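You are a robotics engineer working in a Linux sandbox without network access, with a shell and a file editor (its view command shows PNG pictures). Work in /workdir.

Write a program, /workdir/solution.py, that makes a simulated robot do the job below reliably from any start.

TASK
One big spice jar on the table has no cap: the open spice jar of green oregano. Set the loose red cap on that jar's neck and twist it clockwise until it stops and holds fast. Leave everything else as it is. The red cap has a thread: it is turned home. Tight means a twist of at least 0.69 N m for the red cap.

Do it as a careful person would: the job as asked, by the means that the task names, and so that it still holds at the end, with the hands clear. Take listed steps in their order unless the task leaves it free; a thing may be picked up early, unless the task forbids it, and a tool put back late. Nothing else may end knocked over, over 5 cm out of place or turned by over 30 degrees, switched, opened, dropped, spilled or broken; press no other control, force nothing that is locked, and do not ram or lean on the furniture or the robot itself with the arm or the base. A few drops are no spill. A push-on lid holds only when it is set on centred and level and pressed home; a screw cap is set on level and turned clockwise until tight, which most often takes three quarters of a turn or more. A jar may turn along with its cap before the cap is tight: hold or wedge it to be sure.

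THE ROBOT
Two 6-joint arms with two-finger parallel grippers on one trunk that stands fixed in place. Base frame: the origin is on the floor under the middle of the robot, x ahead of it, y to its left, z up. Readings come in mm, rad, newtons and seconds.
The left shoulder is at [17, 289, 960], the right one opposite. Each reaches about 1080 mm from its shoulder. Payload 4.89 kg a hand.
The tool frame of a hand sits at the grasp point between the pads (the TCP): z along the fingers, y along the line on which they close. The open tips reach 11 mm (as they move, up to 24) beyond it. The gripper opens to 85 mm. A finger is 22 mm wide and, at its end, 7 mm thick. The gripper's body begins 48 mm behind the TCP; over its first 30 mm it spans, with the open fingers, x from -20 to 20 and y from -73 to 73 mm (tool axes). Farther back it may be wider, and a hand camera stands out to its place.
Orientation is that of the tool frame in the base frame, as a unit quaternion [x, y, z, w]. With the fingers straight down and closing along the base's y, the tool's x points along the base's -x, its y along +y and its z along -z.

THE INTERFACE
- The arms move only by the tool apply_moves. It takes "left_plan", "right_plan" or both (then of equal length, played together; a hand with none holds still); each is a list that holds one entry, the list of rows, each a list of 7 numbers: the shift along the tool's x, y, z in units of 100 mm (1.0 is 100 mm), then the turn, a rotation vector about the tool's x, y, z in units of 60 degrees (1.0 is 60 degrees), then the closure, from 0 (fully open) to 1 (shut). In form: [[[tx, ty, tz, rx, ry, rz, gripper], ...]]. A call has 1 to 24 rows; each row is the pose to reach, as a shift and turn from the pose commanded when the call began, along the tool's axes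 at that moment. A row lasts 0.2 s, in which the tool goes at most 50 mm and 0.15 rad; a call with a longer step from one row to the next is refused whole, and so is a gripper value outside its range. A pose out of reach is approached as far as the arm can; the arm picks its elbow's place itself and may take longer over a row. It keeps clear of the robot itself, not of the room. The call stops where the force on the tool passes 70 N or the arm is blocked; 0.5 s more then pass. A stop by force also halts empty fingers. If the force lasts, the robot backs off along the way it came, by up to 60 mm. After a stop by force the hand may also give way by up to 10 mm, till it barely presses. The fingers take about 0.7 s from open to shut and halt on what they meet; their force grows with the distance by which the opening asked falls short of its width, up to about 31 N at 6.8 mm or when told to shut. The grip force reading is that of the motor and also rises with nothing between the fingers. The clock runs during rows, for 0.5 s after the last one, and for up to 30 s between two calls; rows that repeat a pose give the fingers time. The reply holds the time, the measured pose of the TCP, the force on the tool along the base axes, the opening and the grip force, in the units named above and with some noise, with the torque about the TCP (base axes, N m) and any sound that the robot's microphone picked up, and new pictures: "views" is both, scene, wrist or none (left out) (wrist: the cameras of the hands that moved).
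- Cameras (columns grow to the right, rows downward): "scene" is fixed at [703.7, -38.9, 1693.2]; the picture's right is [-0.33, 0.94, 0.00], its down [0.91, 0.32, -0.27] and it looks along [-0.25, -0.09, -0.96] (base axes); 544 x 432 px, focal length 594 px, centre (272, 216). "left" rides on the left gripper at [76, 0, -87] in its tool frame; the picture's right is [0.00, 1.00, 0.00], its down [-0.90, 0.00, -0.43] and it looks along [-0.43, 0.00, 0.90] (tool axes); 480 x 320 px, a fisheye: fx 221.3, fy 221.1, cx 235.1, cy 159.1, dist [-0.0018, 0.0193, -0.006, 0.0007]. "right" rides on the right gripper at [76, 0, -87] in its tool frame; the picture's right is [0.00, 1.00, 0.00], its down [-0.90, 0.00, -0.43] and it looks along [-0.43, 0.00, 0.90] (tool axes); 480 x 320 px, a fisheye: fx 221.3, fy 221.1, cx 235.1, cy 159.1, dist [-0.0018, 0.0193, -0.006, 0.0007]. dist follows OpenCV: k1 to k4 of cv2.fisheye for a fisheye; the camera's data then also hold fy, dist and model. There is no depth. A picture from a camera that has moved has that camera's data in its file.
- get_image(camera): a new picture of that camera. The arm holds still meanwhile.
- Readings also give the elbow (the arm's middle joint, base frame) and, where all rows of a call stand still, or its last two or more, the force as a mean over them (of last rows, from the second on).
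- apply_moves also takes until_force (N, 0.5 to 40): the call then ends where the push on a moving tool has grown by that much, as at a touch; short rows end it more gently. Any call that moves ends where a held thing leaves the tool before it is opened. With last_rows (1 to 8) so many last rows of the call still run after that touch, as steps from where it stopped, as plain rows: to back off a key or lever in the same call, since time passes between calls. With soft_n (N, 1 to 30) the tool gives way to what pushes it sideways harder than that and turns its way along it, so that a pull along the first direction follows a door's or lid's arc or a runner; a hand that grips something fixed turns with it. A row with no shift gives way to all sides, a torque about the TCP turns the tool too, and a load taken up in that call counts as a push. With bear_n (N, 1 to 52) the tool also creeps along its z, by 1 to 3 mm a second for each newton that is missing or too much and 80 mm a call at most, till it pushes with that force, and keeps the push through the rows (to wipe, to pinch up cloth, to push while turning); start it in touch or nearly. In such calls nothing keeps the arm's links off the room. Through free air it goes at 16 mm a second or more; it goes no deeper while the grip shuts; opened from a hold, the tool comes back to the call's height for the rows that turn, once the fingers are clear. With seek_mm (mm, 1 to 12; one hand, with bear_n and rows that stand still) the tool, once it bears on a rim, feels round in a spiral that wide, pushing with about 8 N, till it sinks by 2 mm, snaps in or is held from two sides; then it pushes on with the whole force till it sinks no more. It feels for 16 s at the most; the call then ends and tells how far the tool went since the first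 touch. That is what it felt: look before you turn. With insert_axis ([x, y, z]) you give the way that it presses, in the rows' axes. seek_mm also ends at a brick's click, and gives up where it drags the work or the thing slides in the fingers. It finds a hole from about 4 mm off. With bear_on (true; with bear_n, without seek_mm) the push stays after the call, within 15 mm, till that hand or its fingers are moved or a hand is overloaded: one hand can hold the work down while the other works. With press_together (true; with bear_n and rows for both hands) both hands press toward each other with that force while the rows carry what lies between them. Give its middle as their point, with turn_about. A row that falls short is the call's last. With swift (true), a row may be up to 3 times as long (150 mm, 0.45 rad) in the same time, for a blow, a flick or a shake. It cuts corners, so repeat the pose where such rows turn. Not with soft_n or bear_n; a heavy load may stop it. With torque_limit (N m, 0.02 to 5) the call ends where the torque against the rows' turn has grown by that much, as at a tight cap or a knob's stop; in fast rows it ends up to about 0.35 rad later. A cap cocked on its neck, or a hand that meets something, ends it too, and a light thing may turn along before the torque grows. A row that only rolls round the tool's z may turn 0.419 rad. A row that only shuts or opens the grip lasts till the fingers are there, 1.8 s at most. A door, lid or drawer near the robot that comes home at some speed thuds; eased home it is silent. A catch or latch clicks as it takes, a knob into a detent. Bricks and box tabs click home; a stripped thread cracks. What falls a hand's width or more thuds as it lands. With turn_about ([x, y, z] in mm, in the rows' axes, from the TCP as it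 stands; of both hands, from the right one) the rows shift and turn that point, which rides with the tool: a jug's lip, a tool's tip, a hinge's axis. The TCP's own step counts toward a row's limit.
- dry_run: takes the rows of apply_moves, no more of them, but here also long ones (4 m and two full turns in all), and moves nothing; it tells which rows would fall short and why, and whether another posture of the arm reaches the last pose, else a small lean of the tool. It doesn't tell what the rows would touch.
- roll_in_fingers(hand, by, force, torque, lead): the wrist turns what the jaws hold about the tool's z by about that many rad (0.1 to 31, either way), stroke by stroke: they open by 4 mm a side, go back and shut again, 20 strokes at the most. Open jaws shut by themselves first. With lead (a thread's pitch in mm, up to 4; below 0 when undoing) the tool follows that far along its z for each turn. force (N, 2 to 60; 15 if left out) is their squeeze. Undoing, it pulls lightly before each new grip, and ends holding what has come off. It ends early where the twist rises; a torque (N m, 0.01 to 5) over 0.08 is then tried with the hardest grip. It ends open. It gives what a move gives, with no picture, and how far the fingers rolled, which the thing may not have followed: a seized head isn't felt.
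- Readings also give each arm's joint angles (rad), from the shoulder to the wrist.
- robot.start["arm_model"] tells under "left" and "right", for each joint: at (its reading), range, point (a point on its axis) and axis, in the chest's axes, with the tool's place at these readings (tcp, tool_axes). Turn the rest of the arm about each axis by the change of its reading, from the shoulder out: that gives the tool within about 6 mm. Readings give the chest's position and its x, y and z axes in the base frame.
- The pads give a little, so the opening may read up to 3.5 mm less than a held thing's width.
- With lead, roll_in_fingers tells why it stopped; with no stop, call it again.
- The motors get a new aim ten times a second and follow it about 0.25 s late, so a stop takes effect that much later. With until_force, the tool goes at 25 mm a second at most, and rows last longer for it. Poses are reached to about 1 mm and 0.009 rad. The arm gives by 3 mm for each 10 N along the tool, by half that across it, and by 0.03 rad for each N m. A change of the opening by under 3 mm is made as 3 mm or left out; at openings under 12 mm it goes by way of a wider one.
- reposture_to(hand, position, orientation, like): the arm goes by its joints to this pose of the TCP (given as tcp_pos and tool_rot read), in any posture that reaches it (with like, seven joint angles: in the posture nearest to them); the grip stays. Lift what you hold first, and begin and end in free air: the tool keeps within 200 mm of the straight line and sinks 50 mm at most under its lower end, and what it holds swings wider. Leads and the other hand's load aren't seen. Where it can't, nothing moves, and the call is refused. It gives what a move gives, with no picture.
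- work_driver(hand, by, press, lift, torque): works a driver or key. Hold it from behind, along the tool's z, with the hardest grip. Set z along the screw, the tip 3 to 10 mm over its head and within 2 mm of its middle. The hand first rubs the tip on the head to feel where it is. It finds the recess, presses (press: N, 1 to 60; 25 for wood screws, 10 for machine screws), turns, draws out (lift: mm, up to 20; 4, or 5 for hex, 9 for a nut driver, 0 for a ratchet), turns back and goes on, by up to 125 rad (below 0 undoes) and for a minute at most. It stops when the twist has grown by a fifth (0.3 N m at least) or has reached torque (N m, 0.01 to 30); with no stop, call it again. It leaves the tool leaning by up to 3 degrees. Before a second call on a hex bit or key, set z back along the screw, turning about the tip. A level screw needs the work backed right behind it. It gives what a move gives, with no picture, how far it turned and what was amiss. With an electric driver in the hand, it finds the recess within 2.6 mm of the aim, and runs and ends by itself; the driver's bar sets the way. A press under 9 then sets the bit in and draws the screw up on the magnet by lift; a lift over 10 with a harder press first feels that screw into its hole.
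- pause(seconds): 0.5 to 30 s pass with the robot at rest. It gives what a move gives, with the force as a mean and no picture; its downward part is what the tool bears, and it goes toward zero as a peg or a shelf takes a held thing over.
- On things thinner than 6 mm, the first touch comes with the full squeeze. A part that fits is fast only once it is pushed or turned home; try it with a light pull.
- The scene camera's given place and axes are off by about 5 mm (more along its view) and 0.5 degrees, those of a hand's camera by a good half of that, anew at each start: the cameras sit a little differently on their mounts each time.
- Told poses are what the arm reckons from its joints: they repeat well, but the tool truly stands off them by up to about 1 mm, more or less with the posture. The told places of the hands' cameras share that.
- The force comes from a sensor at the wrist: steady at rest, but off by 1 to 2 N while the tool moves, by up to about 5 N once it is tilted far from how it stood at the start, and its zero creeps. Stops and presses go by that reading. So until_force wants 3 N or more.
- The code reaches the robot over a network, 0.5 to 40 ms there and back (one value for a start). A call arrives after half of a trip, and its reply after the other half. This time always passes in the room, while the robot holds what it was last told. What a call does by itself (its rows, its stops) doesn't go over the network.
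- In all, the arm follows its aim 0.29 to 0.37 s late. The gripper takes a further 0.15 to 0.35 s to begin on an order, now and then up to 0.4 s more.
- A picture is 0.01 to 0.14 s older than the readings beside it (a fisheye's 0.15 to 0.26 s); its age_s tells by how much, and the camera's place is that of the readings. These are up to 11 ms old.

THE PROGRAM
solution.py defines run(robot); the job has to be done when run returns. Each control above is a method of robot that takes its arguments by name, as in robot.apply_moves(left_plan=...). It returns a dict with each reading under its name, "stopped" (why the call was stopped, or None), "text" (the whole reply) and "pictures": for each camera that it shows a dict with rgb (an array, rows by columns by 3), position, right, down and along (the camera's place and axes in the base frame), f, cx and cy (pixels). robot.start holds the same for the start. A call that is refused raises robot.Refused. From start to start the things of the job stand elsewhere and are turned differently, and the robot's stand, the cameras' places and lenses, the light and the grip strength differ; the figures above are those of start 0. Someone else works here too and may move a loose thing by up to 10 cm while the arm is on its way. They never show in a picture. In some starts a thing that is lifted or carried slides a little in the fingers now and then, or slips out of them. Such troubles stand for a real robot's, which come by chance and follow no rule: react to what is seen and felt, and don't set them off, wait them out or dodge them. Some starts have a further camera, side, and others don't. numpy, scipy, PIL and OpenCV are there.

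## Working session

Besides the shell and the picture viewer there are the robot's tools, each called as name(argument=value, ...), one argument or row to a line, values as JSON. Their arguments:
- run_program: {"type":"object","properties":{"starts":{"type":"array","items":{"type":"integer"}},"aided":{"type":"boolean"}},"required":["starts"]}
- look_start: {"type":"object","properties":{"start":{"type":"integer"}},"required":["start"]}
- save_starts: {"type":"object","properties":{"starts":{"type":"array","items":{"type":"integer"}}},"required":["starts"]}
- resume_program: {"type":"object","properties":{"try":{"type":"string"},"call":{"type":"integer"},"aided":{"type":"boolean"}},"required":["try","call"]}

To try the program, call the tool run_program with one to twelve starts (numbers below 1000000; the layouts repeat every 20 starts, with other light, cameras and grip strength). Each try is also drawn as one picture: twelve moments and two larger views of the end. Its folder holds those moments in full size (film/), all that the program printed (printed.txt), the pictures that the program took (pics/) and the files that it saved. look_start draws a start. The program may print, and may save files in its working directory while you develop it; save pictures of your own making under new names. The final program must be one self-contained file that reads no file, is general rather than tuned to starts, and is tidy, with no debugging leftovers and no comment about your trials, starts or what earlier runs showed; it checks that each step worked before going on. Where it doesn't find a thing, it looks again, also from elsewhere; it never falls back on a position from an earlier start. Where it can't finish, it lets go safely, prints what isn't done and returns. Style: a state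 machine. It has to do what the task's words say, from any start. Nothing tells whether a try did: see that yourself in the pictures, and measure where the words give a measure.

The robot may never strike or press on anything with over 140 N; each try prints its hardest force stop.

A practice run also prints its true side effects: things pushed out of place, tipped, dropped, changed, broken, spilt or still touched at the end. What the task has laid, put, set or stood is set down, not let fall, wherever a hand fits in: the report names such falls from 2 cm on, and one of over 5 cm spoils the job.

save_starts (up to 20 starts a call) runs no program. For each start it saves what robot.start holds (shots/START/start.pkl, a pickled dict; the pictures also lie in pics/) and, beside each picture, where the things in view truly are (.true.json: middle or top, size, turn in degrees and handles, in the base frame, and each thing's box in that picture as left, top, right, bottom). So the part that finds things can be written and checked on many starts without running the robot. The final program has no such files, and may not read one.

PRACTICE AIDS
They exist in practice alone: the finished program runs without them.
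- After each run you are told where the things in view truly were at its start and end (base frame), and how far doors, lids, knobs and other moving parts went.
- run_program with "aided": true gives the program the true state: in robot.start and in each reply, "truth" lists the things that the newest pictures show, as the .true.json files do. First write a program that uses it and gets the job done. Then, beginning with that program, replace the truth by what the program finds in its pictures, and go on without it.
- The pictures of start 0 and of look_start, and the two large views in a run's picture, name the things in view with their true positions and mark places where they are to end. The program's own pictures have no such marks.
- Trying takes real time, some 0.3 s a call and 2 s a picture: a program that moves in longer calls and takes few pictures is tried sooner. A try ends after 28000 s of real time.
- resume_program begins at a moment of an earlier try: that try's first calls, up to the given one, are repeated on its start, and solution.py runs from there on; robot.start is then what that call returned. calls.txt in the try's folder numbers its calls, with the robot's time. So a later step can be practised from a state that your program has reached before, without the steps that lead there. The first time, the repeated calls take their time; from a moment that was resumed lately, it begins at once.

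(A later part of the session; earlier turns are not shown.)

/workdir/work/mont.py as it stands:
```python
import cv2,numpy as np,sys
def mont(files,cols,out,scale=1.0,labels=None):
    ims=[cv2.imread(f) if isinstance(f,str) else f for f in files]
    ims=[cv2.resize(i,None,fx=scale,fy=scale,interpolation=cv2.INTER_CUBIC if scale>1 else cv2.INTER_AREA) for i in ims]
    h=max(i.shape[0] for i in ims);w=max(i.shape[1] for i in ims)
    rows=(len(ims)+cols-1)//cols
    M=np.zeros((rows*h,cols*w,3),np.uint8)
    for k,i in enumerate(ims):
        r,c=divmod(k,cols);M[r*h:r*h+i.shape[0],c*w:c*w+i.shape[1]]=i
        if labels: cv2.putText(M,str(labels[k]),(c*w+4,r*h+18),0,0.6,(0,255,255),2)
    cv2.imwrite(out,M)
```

View /workdir/work/scene0.png

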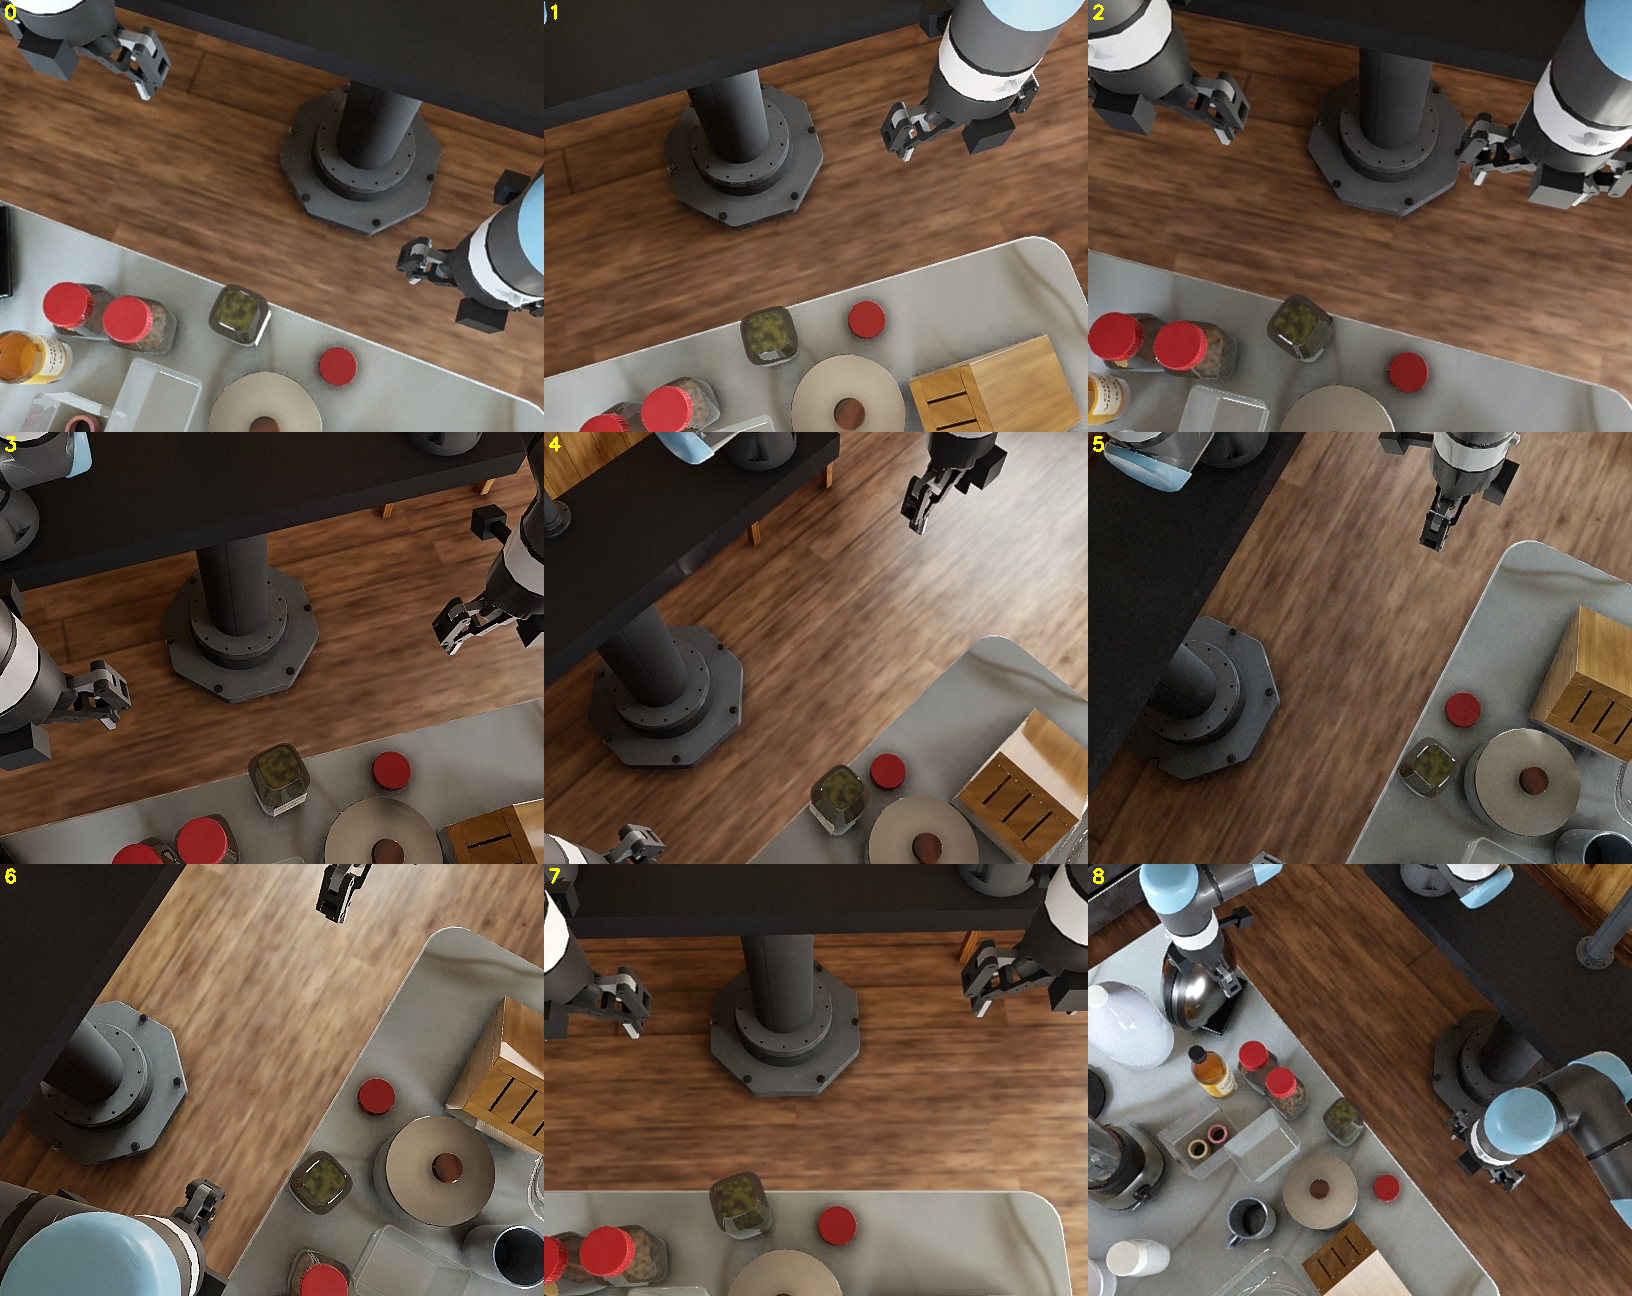

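View /workdir/work/scene9.png

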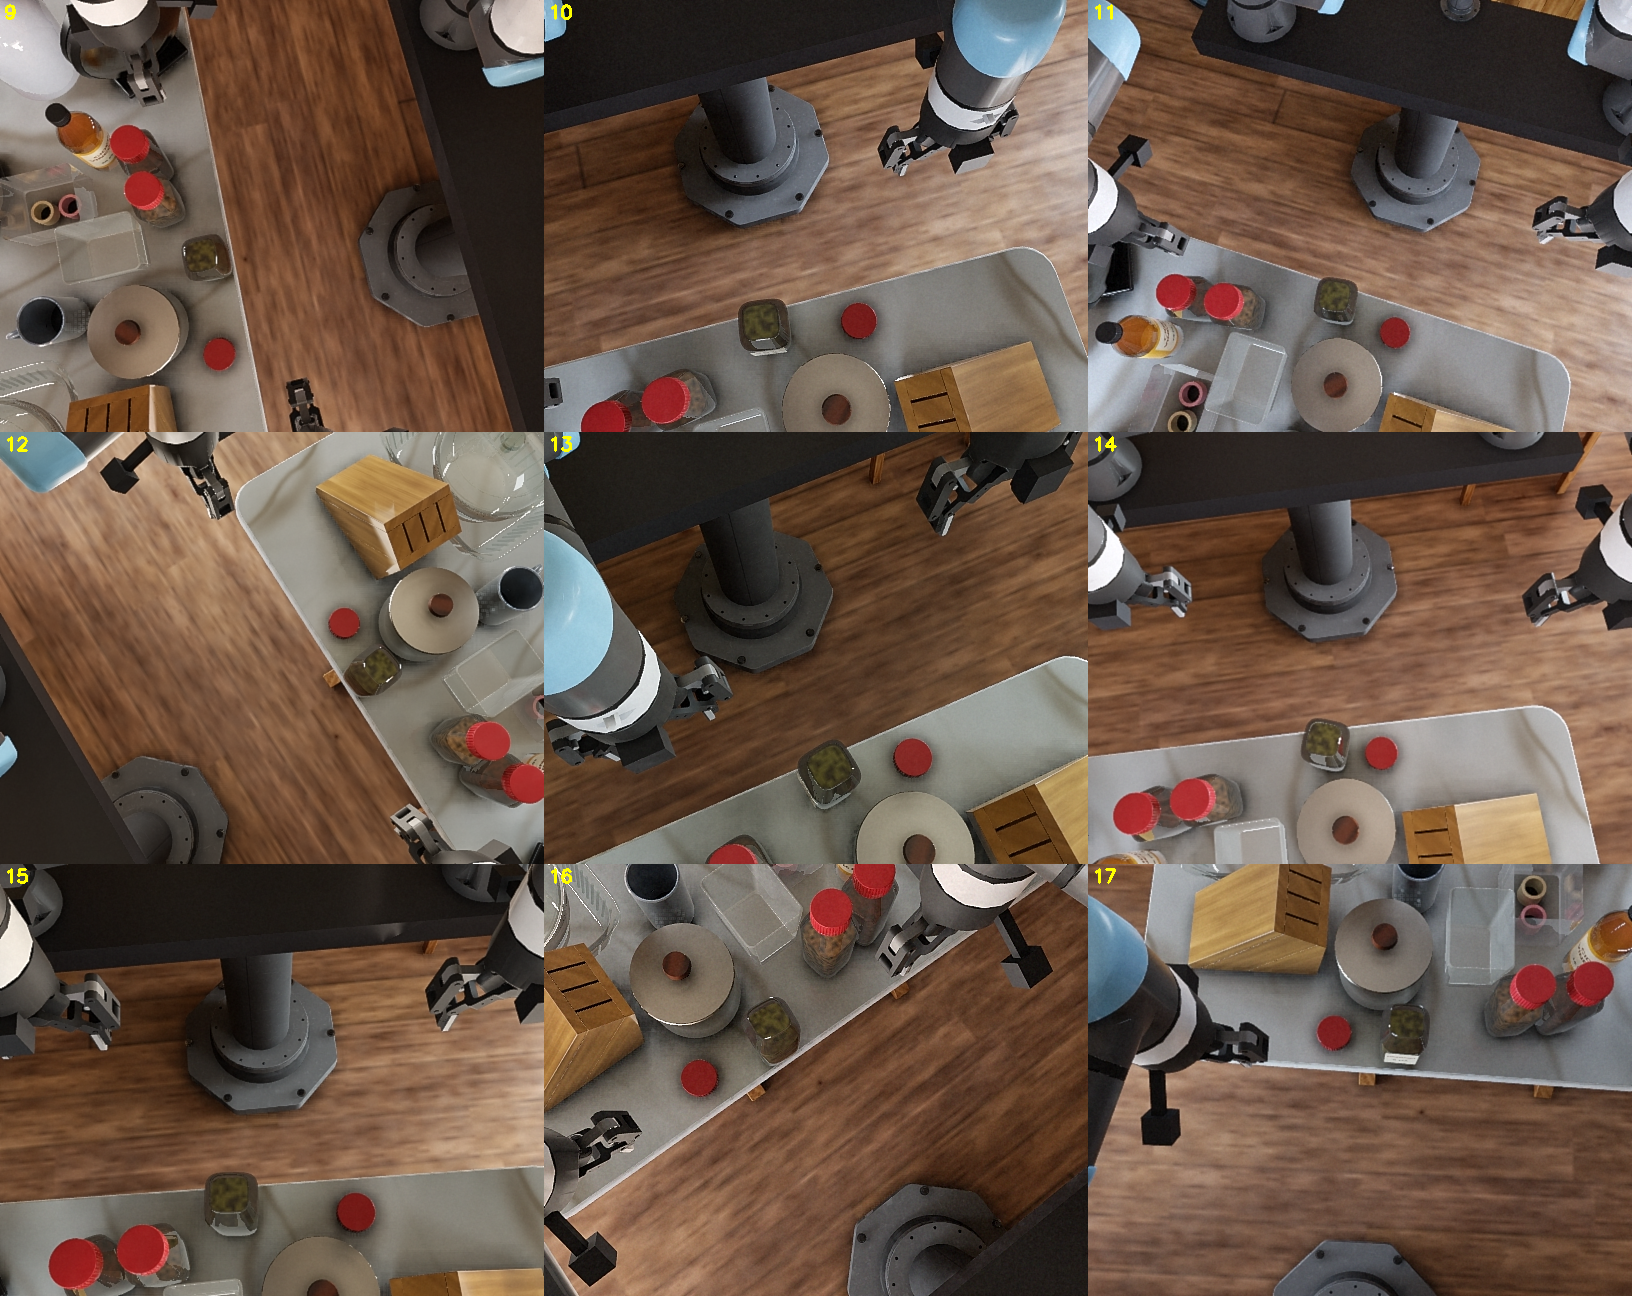

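View /workdir/work/scene18.png

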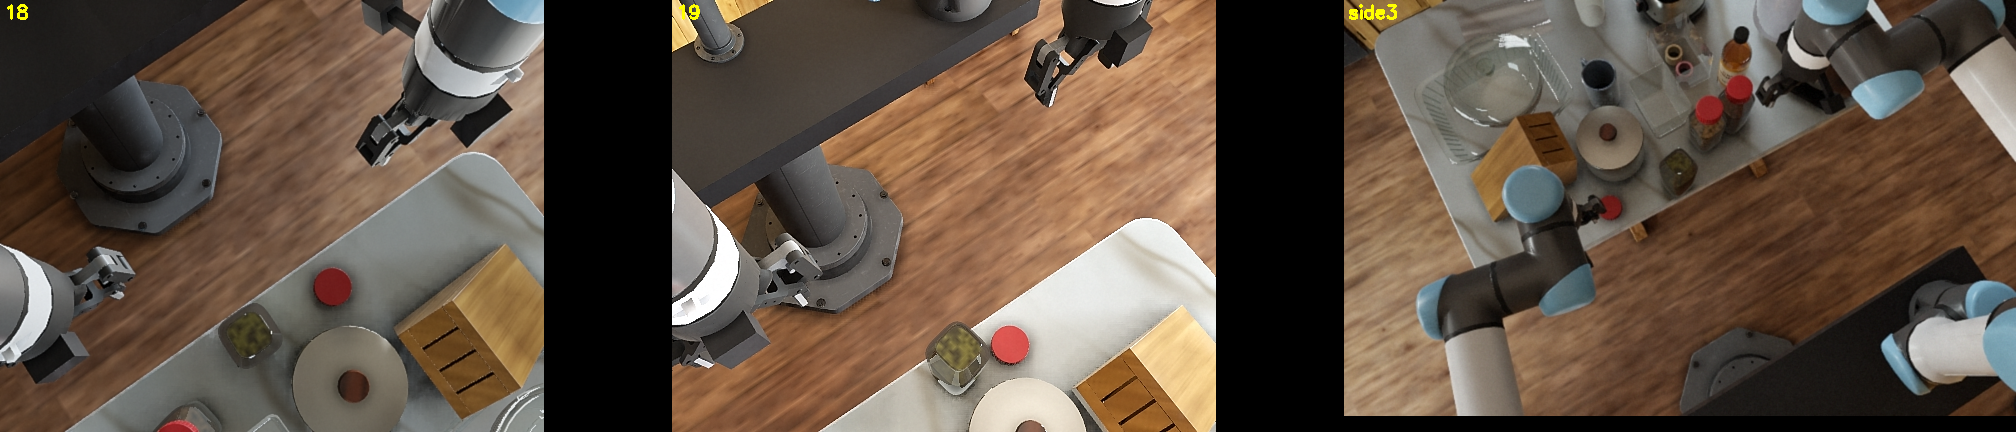

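```bash
cd /workdir/work; python3 -c "
from mont import *
mont([f'../shots/{i}/pics/000_{c}.png' for i in (7,19,12) for c in ('right','left')],2,'w.png',scale=1.7)
"; cat ../shots/7/pics/000_scene.true.json | python3 -c "
import json,sys
for t in json.load(sys.stdin)['things']: print(t)" | cut -c1-200
```

```text
{'name': 'big spice jar', 'centre': [678.0, -34.0, 842.0], 'size': [72.0, 72.0, 165.0], 'yaw': 108.0, 'tilt': 0, 'foot_top_z': [760.0, 925.0], 'box': [165, 307, 228, 375]}
{'name': 'red cap', 'centre': [742.0, -185.0, 935.0], 'size': [56.0, 56.0, 19.0], 'yaw': -172.0, 'tilt': 0, 'foot_top_z': [925.0, 944.0], 'box': [36, 362, 91, 413]}
{'name': 'red cap', 'centre': [750.0, -265.0, 935.0], 'size': [56.0, 56.0, 19.0], 'yaw': -164.0, 'tilt': 0, 'foot_top_z': [925.0, 944.0], 'box': [0, 372, 24, 422]}
{'name': 'big spice jar', 'centre': [742.0, -185.0, 842.0], 'size': [72.0, 72.0, 165.0], 'yaw': -172.0, 'tilt': 0, 'foot_top_z': [760.0, 925.0], 'box': [49, 361, 124, 423]}
{'name': 'lid', 'centre': [835.0, -315.0, 988.0], 'size': [32.0, 32.0, 16.0], 'yaw': -130.0, 'tilt': 0, 'foot_top_z': [980.0, 996.0]}
{'name': 'big spice jar', 'centre': [750.0, -265.0, 842.0], 'size': [72.0, 72.0, 165.0], 'yaw': -164.0, 'tilt': 0, 'foot_top_z': [760.0, 925.0], 'box': [0, 367, 62, 432]}
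{'name': 'small pot lid', 'centre': [815.0, 25.0, 893.0], 'size': [148.0, 148.0, 47.0], 'yaw': -180.0, 'tilt': 0, 'foot_top_z': [870.0, 917.0], 'handles': [[815.0, 25.0, 909.0]], 'box': [184, 385, 298
{'name': 'vinegar bottle', 'centre': [835.0, -315.0, 876.0], 'size': [68.0, 68.0, 233.0], 'yaw': -130.0, 'tilt': 0, 'foot_top_z': [760.0, 993.0]}
{'name': 'flatbread press lid', 'centre': [717.0, -480.0, 886.0], 'handles': [[723.0, -491.0, 1012.0]], 'moves': 'turns', 'axis': [-0.88, -0.47, 0.0], 'pivot': [726.0, -496.0, 780.0], 'now': 0.0, 'shu
{'name': 'clear food tub', 'centre': [847.0, -122.0, 820.0], 'size': [130.0, 100.0, 120.0], 'yaw': -180.0, 'tilt': 0, 'foot_top_z': [760.0, 880.0], 'box': [83, 421, 168, 432]}
```

View /workdir/work/w.png

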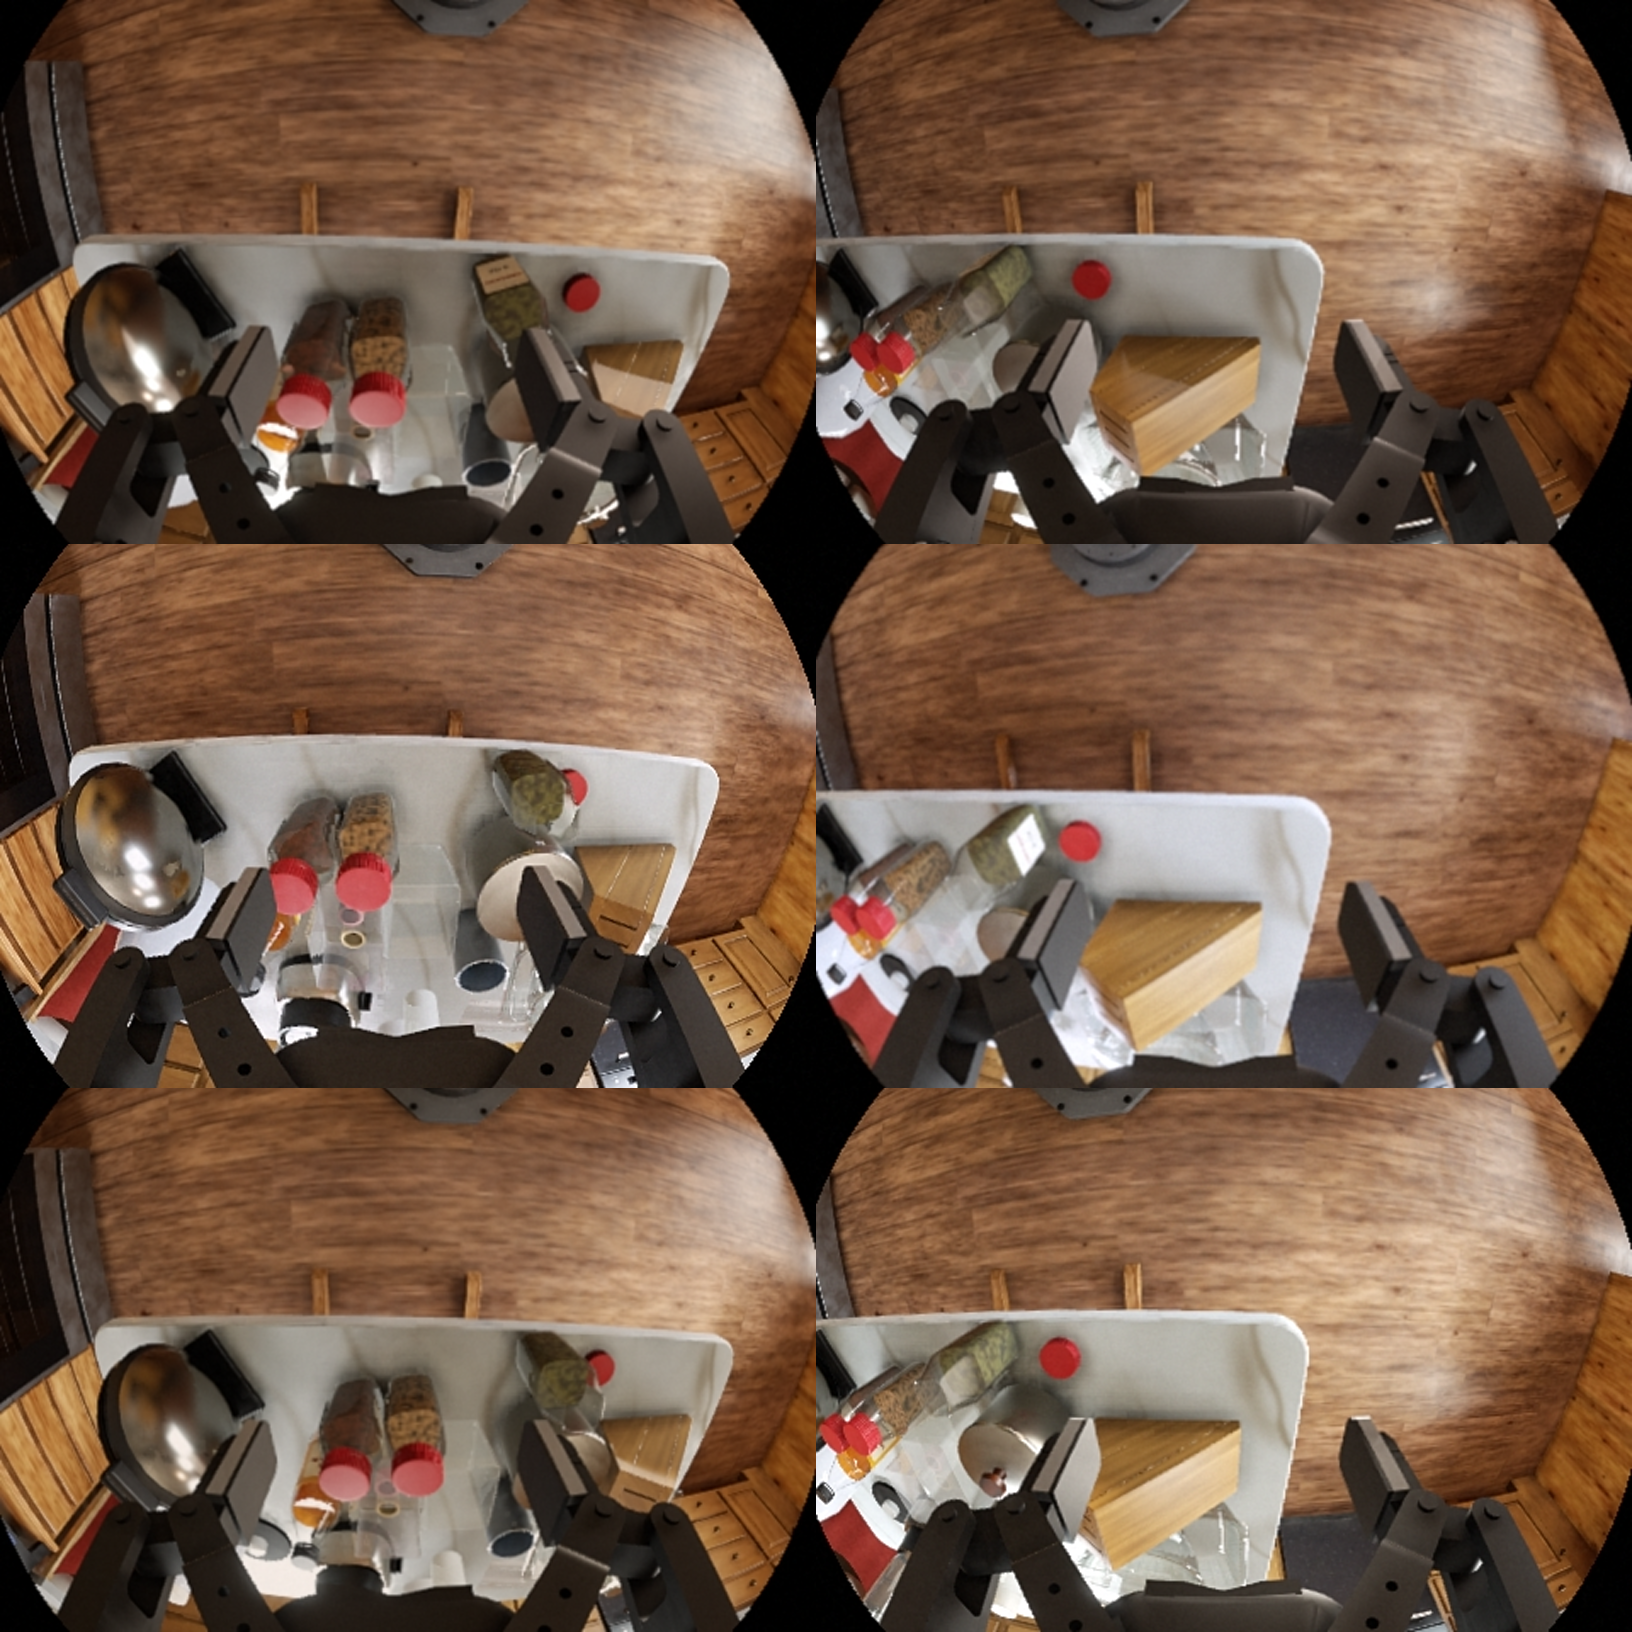

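```bash
cd /workdir && cat > work/lib.py <<'E'
import numpy as np, cv2, pickle
from scipy.spatial.transform import Rotation as Rot
def down(yaw):
    return Rot.from_euler('z',yaw)*Rot.from_quat([0,1,0,0])
def level(yaw,pitch=0.0,up=True):
    z=np.array([np.cos(yaw)*np.cos(pitch),np.sin(yaw)*np.cos(pitch),-np.sin(pitch)])
    y=np.array([np.sin(yaw),-np.cos(yaw),0.0])*(1 if up else -1)
    return Rot.from_matrix(np.column_stack([np.cross(y,z),y,z]))
class Bot:
    def __init__(s,robot):
        s.r=robot; s.last=robot.start; s.grip={'left':0.0,'right':0.0}; s.log=[]
    def pose(s,h):
        return np.array(s.last[h+'_tcp_pos'],float),Rot.from_quat(s.last[h+'_tool_rot'])
    def call(s,name,**k):
        s.last=getattr(s.r,name)(**k); return s.last
    def go(s,h,p,R=None,grip=None,step=40,hold=1,**k):
        if grip is not None: s.grip[h]=grip
        p=np.array(p,float)
        while True:
            p0,R0=s.pose(h); R1=R0 if R is None else R
            d=R0.inv().apply(p-p0); w=(R0.inv()*R1).as_rotvec()
            n=int(max(1,np.ceil(np.linalg.norm(d)/step),np.ceil(np.linalg.norm(w)/0.14)))
            m=min(n,24-hold)
            rows=[list(d*(i/n)/100)+list(w*(i/n)/(np.pi/3))+[s.grip[h]] for i in range(1,m+1)]
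            rows+=[rows[-1]]*hold
            r=s.call('apply_moves',**{h+'_plan':[rows]},**k)
            if r['stopped']: print('STOP',r['stopped'])
            if m==n or r['stopped']: return r
    def pic(s,c,tag=None):
        r=s.r.get_image(camera=c); p=r['pictures'][c]
        s.log.append(dict(tag=tag,cam=c,pic=p,state={k:v for k,v in s.last.items() if k.startswith(('left_','right_'))},truth=r.get('truth')))
        return p
    def save(s): pickle.dump(s.log,open('log.pkl','wb'))
    def show(s,tag):
        r=s.last
        print(tag,'t',r['clock'],'stop',r['stopped'])
        for h in('left','right'):
            print('   ',h,r[h+'_tcp_pos'],'F',r[h+'_contact_force'],'T',r[h+'_wrist_torque'],'w',r[h+'_grip_width'],r[h+'_finger_force'],'q',r[h+'_joint angles'])
E
cat > work/e1.py <<'E'
def run(robot):
    b=Bot(robot)
    T=robot.start['truth']
    jar=min([t for t in T if t['name']=='big spice jar'],key=lambda t:t['centre'][0])
    J=np.array(jar['centre']); yaw=np.radians((jar['yaw']+45)%90-45)
    print(jar)
    b.go('left',[J[0]+40,J[1],1080],down(0)); b.pic('left','top1')
    b.go('left',[J[0]+50,J[1],985],down(0)); b.pic('left','top2')
    b.go('left',[J[0],J[1],975],down(0)); b.pic('left','top3')
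    b.go('left',[J[0]-50,J[1]+150,1000],down(0))
    b.show('a')
    R=level(yaw)
    try:
        r=b.call('reposture_to',hand='right',position=[J[0]-130,J[1]-150,1050],orientation=list(R.as_quat()))
        print(r['text'])
    except robot.Refused as e: print('refused',e)
    b.pic('scene','s')
    a=np.array([np.cos(yaw),np.sin(yaw),0])
    b.go('right',J-150*a+[0,0,10],R); b.show('b'); b.pic('right','side1'); b.pic('scene','s')
    b.go('right',J-80*a+[0,0,10],R); b.show('b'); b.pic('right','side2')
    b.go('right',[J[0]-200,J[1]-100,1080],level(0.9)); b.show('c'); 
    for y in (0,0.8,1.57):
        b.go('left',[J[0]-50,J[1]+150,1000],down(y)); b.pic('right','hand')
    b.pic('scene','s')
    b.save()
E
cat work/lib.py work/e1.py > solution.py
```

```text
(no output)
```

run_program(
  starts=[3],
  aided=true,
)

```text
start 3: the program ran to its end; ended at 22 s after 22 calls; force stops 0; side effects: none; picture: runs/002_start3/film.png
truly, at the start (base frame, mm): big spice jar middle [628.0, -72.0, 842.0], turned -80.0 degrees; red cap middle [700.0, -265.0, 935.0], turned -164.0 degrees; red cap middle [692.0, -185.0, 935.0], turned -172.0 degrees; lid middle [785.0, -315.0, 988.0], turned -130.0 degrees; small pot lid middle [765.0, 25.0, 893.0], turned 180.0 degrees; red cap middle [650.0, 100.0, 769.0], turned 180.0 degrees; big spice jar middle [700.0, -265.0, 842.0], turned -164.0 degrees; slotted wooden block middle [818.0, 230.0, 852.0], turned 179.0 degrees; big spice jar middle [692.0, -185.0, 842.0], turned -172.0 degrees; flatbread press lid middle [667.0, -480.0, 886.0], turned to 0.0 degrees (shut 0.0, open 60.0); vinegar bottle middle [785.0, -315.0, 876.0], turned -130.0 degrees; steel pot middle [765.0, 25.0, 817.0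], turned 180.0 degrees; round flatbread press middle [679.0, -503.0, 891.0], turned -152.0 degrees; clear food tub middle [797.0, -122.0, 820.0], turned 180.0 degrees
truly, at the end (base frame, mm): big spice jar middle [628.0, -72.0, 842.0], turned -80.0 degrees; small pot lid middle [765.0, 25.0, 893.0], turned 180.0 degrees; red cap middle [650.0, 100.0, 769.0], turned 180.0 degrees; steel pot middle [765.0, 25.0, 817.0], turned 180.0 degrees; red cap middle [692.0, -185.0, 935.0], turned -172.0 degrees; slotted wooden block middle [818.0, 230.0, 852.0], turned 179.0 degrees; red cap middle [700.0, -265.0, 935.0], turned -164.0 degrees; big spice jar middle [692.0, -185.0, 842.0], turned -172.0 degrees; clear food tub middle [797.0, -122.0, 820.0], turned 180.0 degrees; big spice jar middle [700.0, -265.0, 842.0], turned -164.0 degrees; tall mug middle [923.0, -22.0, 823.0], turned 10.0 degrees; lid middle [785.0, -315.0, 988.0], turned -130.0 degrees; flatbread press lid middle [667.0, -480.0, 886.0], turned to 0.0 degrees (shut 0.0, open 60.0); vinegar bottle middle [785.0, -315.0, 876.0], turned -130.0 degrees
truly, parts that move: flatbread press lid turns from 0 (shut) to 60 (open) degrees: 0 at the start, 0 to 0 on the way, 0 at the end
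{'name': 'big spice jar', 'centre': [628.0, -72.0, 842.0], 'size': [72.0, 72.0, 165.0], 'yaw': -80.0, 'tilt': 0, 'foot_top_z': [760.0, 925.0]}
a t 7.0 stop None
    left [578.5, 78.3, 999.6] F [0.3, -1.3, -0.6] T [0.21, 0.03, 0.01] w 85.1 0.1 q [0.365, 0.319, 0.0, 1.569, 1.89, 1.569, 0.363]
    right [586.2, -271.7, 1145.7] F [0.6, 0.1, 0.0] T [0.0, 0.09, 0.0] w 85.1 0.1 q [0.028, 0.089, 0.0, 1.47, 1.56, 1.571, 0.028]
clock: 11.3
left_tcp_pos: [578.7, 78.5, 999.5]
left_tool_rot: [0.001, 1.0, -0.001, 0.0]
left_contact_force: [0.4, -0.5, 0.0]
left_wrist_torque: [0.09, 0.07, 0.01]
left_grip_width: 85.1
left_finger_force: 0.0
left_joint angles: [0.365, 0.319, 0.0, 1.569, 1.888, 1.569, 0.363]
left_elbow: [182.1, 366.1, 1364.1]
right_tcp_pos: [498.0, -222.3, 1049.6]
right_tool_rot: [0.703, 0.061, 0.706, -0.062]
right_contact_force: [-4.2, 1.3, 1.3]
right_wrist_torque: [0.0, 0.2, -0.29]
right_grip_width: 85.1
right_finger_force: 0.1
right_joint angles: [0.105, -0.258, 0.0, 2.433, 0.611, -1.501, 0.002]
right_elbow: [-48.1, -423.9, 1371.1]
chest position: [0.0, 0.1, 959.9]
chest axes: [[1.0, 0.0, 0.0], [0.0, 1.0, 0.0], [0.0, 0.0, 1.0]]
b t 13.4 stop None
    left [578.6, 78.7, 999.5] F [0.3, -1.0, -0.4] T [0.16, 0.05, 0.01] w 85.1 0.0 q [0.365, 0.319, 0.0, 1.569, 1.89, 1.569, 0.363]
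    right [479.1, -98.3, 852.1] F [-4.1, 1.9, 1.0] T [-0.01, 0.15, -0.36] w 85.1 0.1 q [0.581, 0.506, 0.0, 2.381, 1.312, -1.976, 0.0]
b t 14.7 stop None
    left [578.8, 78.7, 999.5] F [0.5, -0.8, -0.4] T [0.14, 0.09, 0.01] w 85.1 0.1 q [0.365, 0.319, 0.0, 1.569, 1.89, 1.569, 0.363]
    right [550.1, -86.0, 852.2] F [-4.6, 2.0, 0.6] T [0.0, 0.09, -0.41] w 85.1 0.0 q [0.503, 0.559, 0.0, 2.229, 1.215, -1.897, 0.0]
c t 17.0 stop None
    left [578.7, 78.5, 999.5] F [0.4, -0.4, -0.2] T [0.07, 0.07, 0.0] w 85.1 0.1 q [0.365, 0.319, 0.0, 1.569, 1.888, 1.569, 0.363]
    right [426.6, -171.5, 1080.0] F [-2.8, -0.1, -1.4] T [0.17, -0.08, -0.31] w 85.1 0.0 q [-0.374, -0.426, 0.0, 2.438, 0.447, -0.298, 0.009]
```

```bash
cd /workdir; ls runs/002_start3 runs/002_start3/*/; cd work; python3 -c "
from mont import *
import glob
f=sorted(glob.glob('../runs/002_start3/pics/*.png'));print(f)
f=[x for x in f if '000_' not in x]
mont([x for x in f if 'scene' not in x][:5],2,'a.png',scale=1.9)
mont([x for x in f if 'scene' not in x][5:]+[x for x in f if 'scene' in x][1:],3,'b.png',scale=1.3)
"
```

```text
runs/002_start3:
calls.txt
film
film.png
log.pkl
pics
printed.txt
solution.py

runs/002_start3/film/:
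00_0s.png
01_5s.png
02_5s.png
03_11s.png
04_11s.png
05_11s.png
06_13s.png
07_13s.png
08_20s.png
09_22s.png
10_22s.png
11_22s.png

runs/002_start3/pics/:
000_left.json
000_left.png
000_right.json
000_right.png
000_scene.json
000_scene.png
000_side.json
000_side.png
002_left.json
002_left.png
004_left.json
004_left.png
007_left.json
007_left.png
011_scene.json
011_scene.png
013_right.json
013_right.png
014_scene.json
014_scene.png
016_right.json
016_right.png
019_right.json
019_right.png
022_right.json
022_right.png
024_right.json
024_right.png
025_scene.json
025_scene.png
['../runs/002_start3/pics/000_left.png', '../runs/002_start3/pics/000_right.png', '../runs/002_start3/pics/000_scene.png', '../runs/002_start3/pics/000_side.png', '../runs/002_start3/pics/002_left.png', '../runs/002_start3/pics/004_left.png', '../runs/002_start3/pics/007_left.png', '../runs/002_start3/pics/011_scene.png', '../runs/002_start3/pics/013_right.png', '../runs/002_start3/pics/014_scene.png', '../runs/002_start3/pics/016_right.png', '../runs/002_start3/pics/019_right.png', '../runs/002_start3/pics/022_right.png', '../runs/002_start3/pics/024_right.png', '../runs/002_start3/pics/025_scene.png']
```

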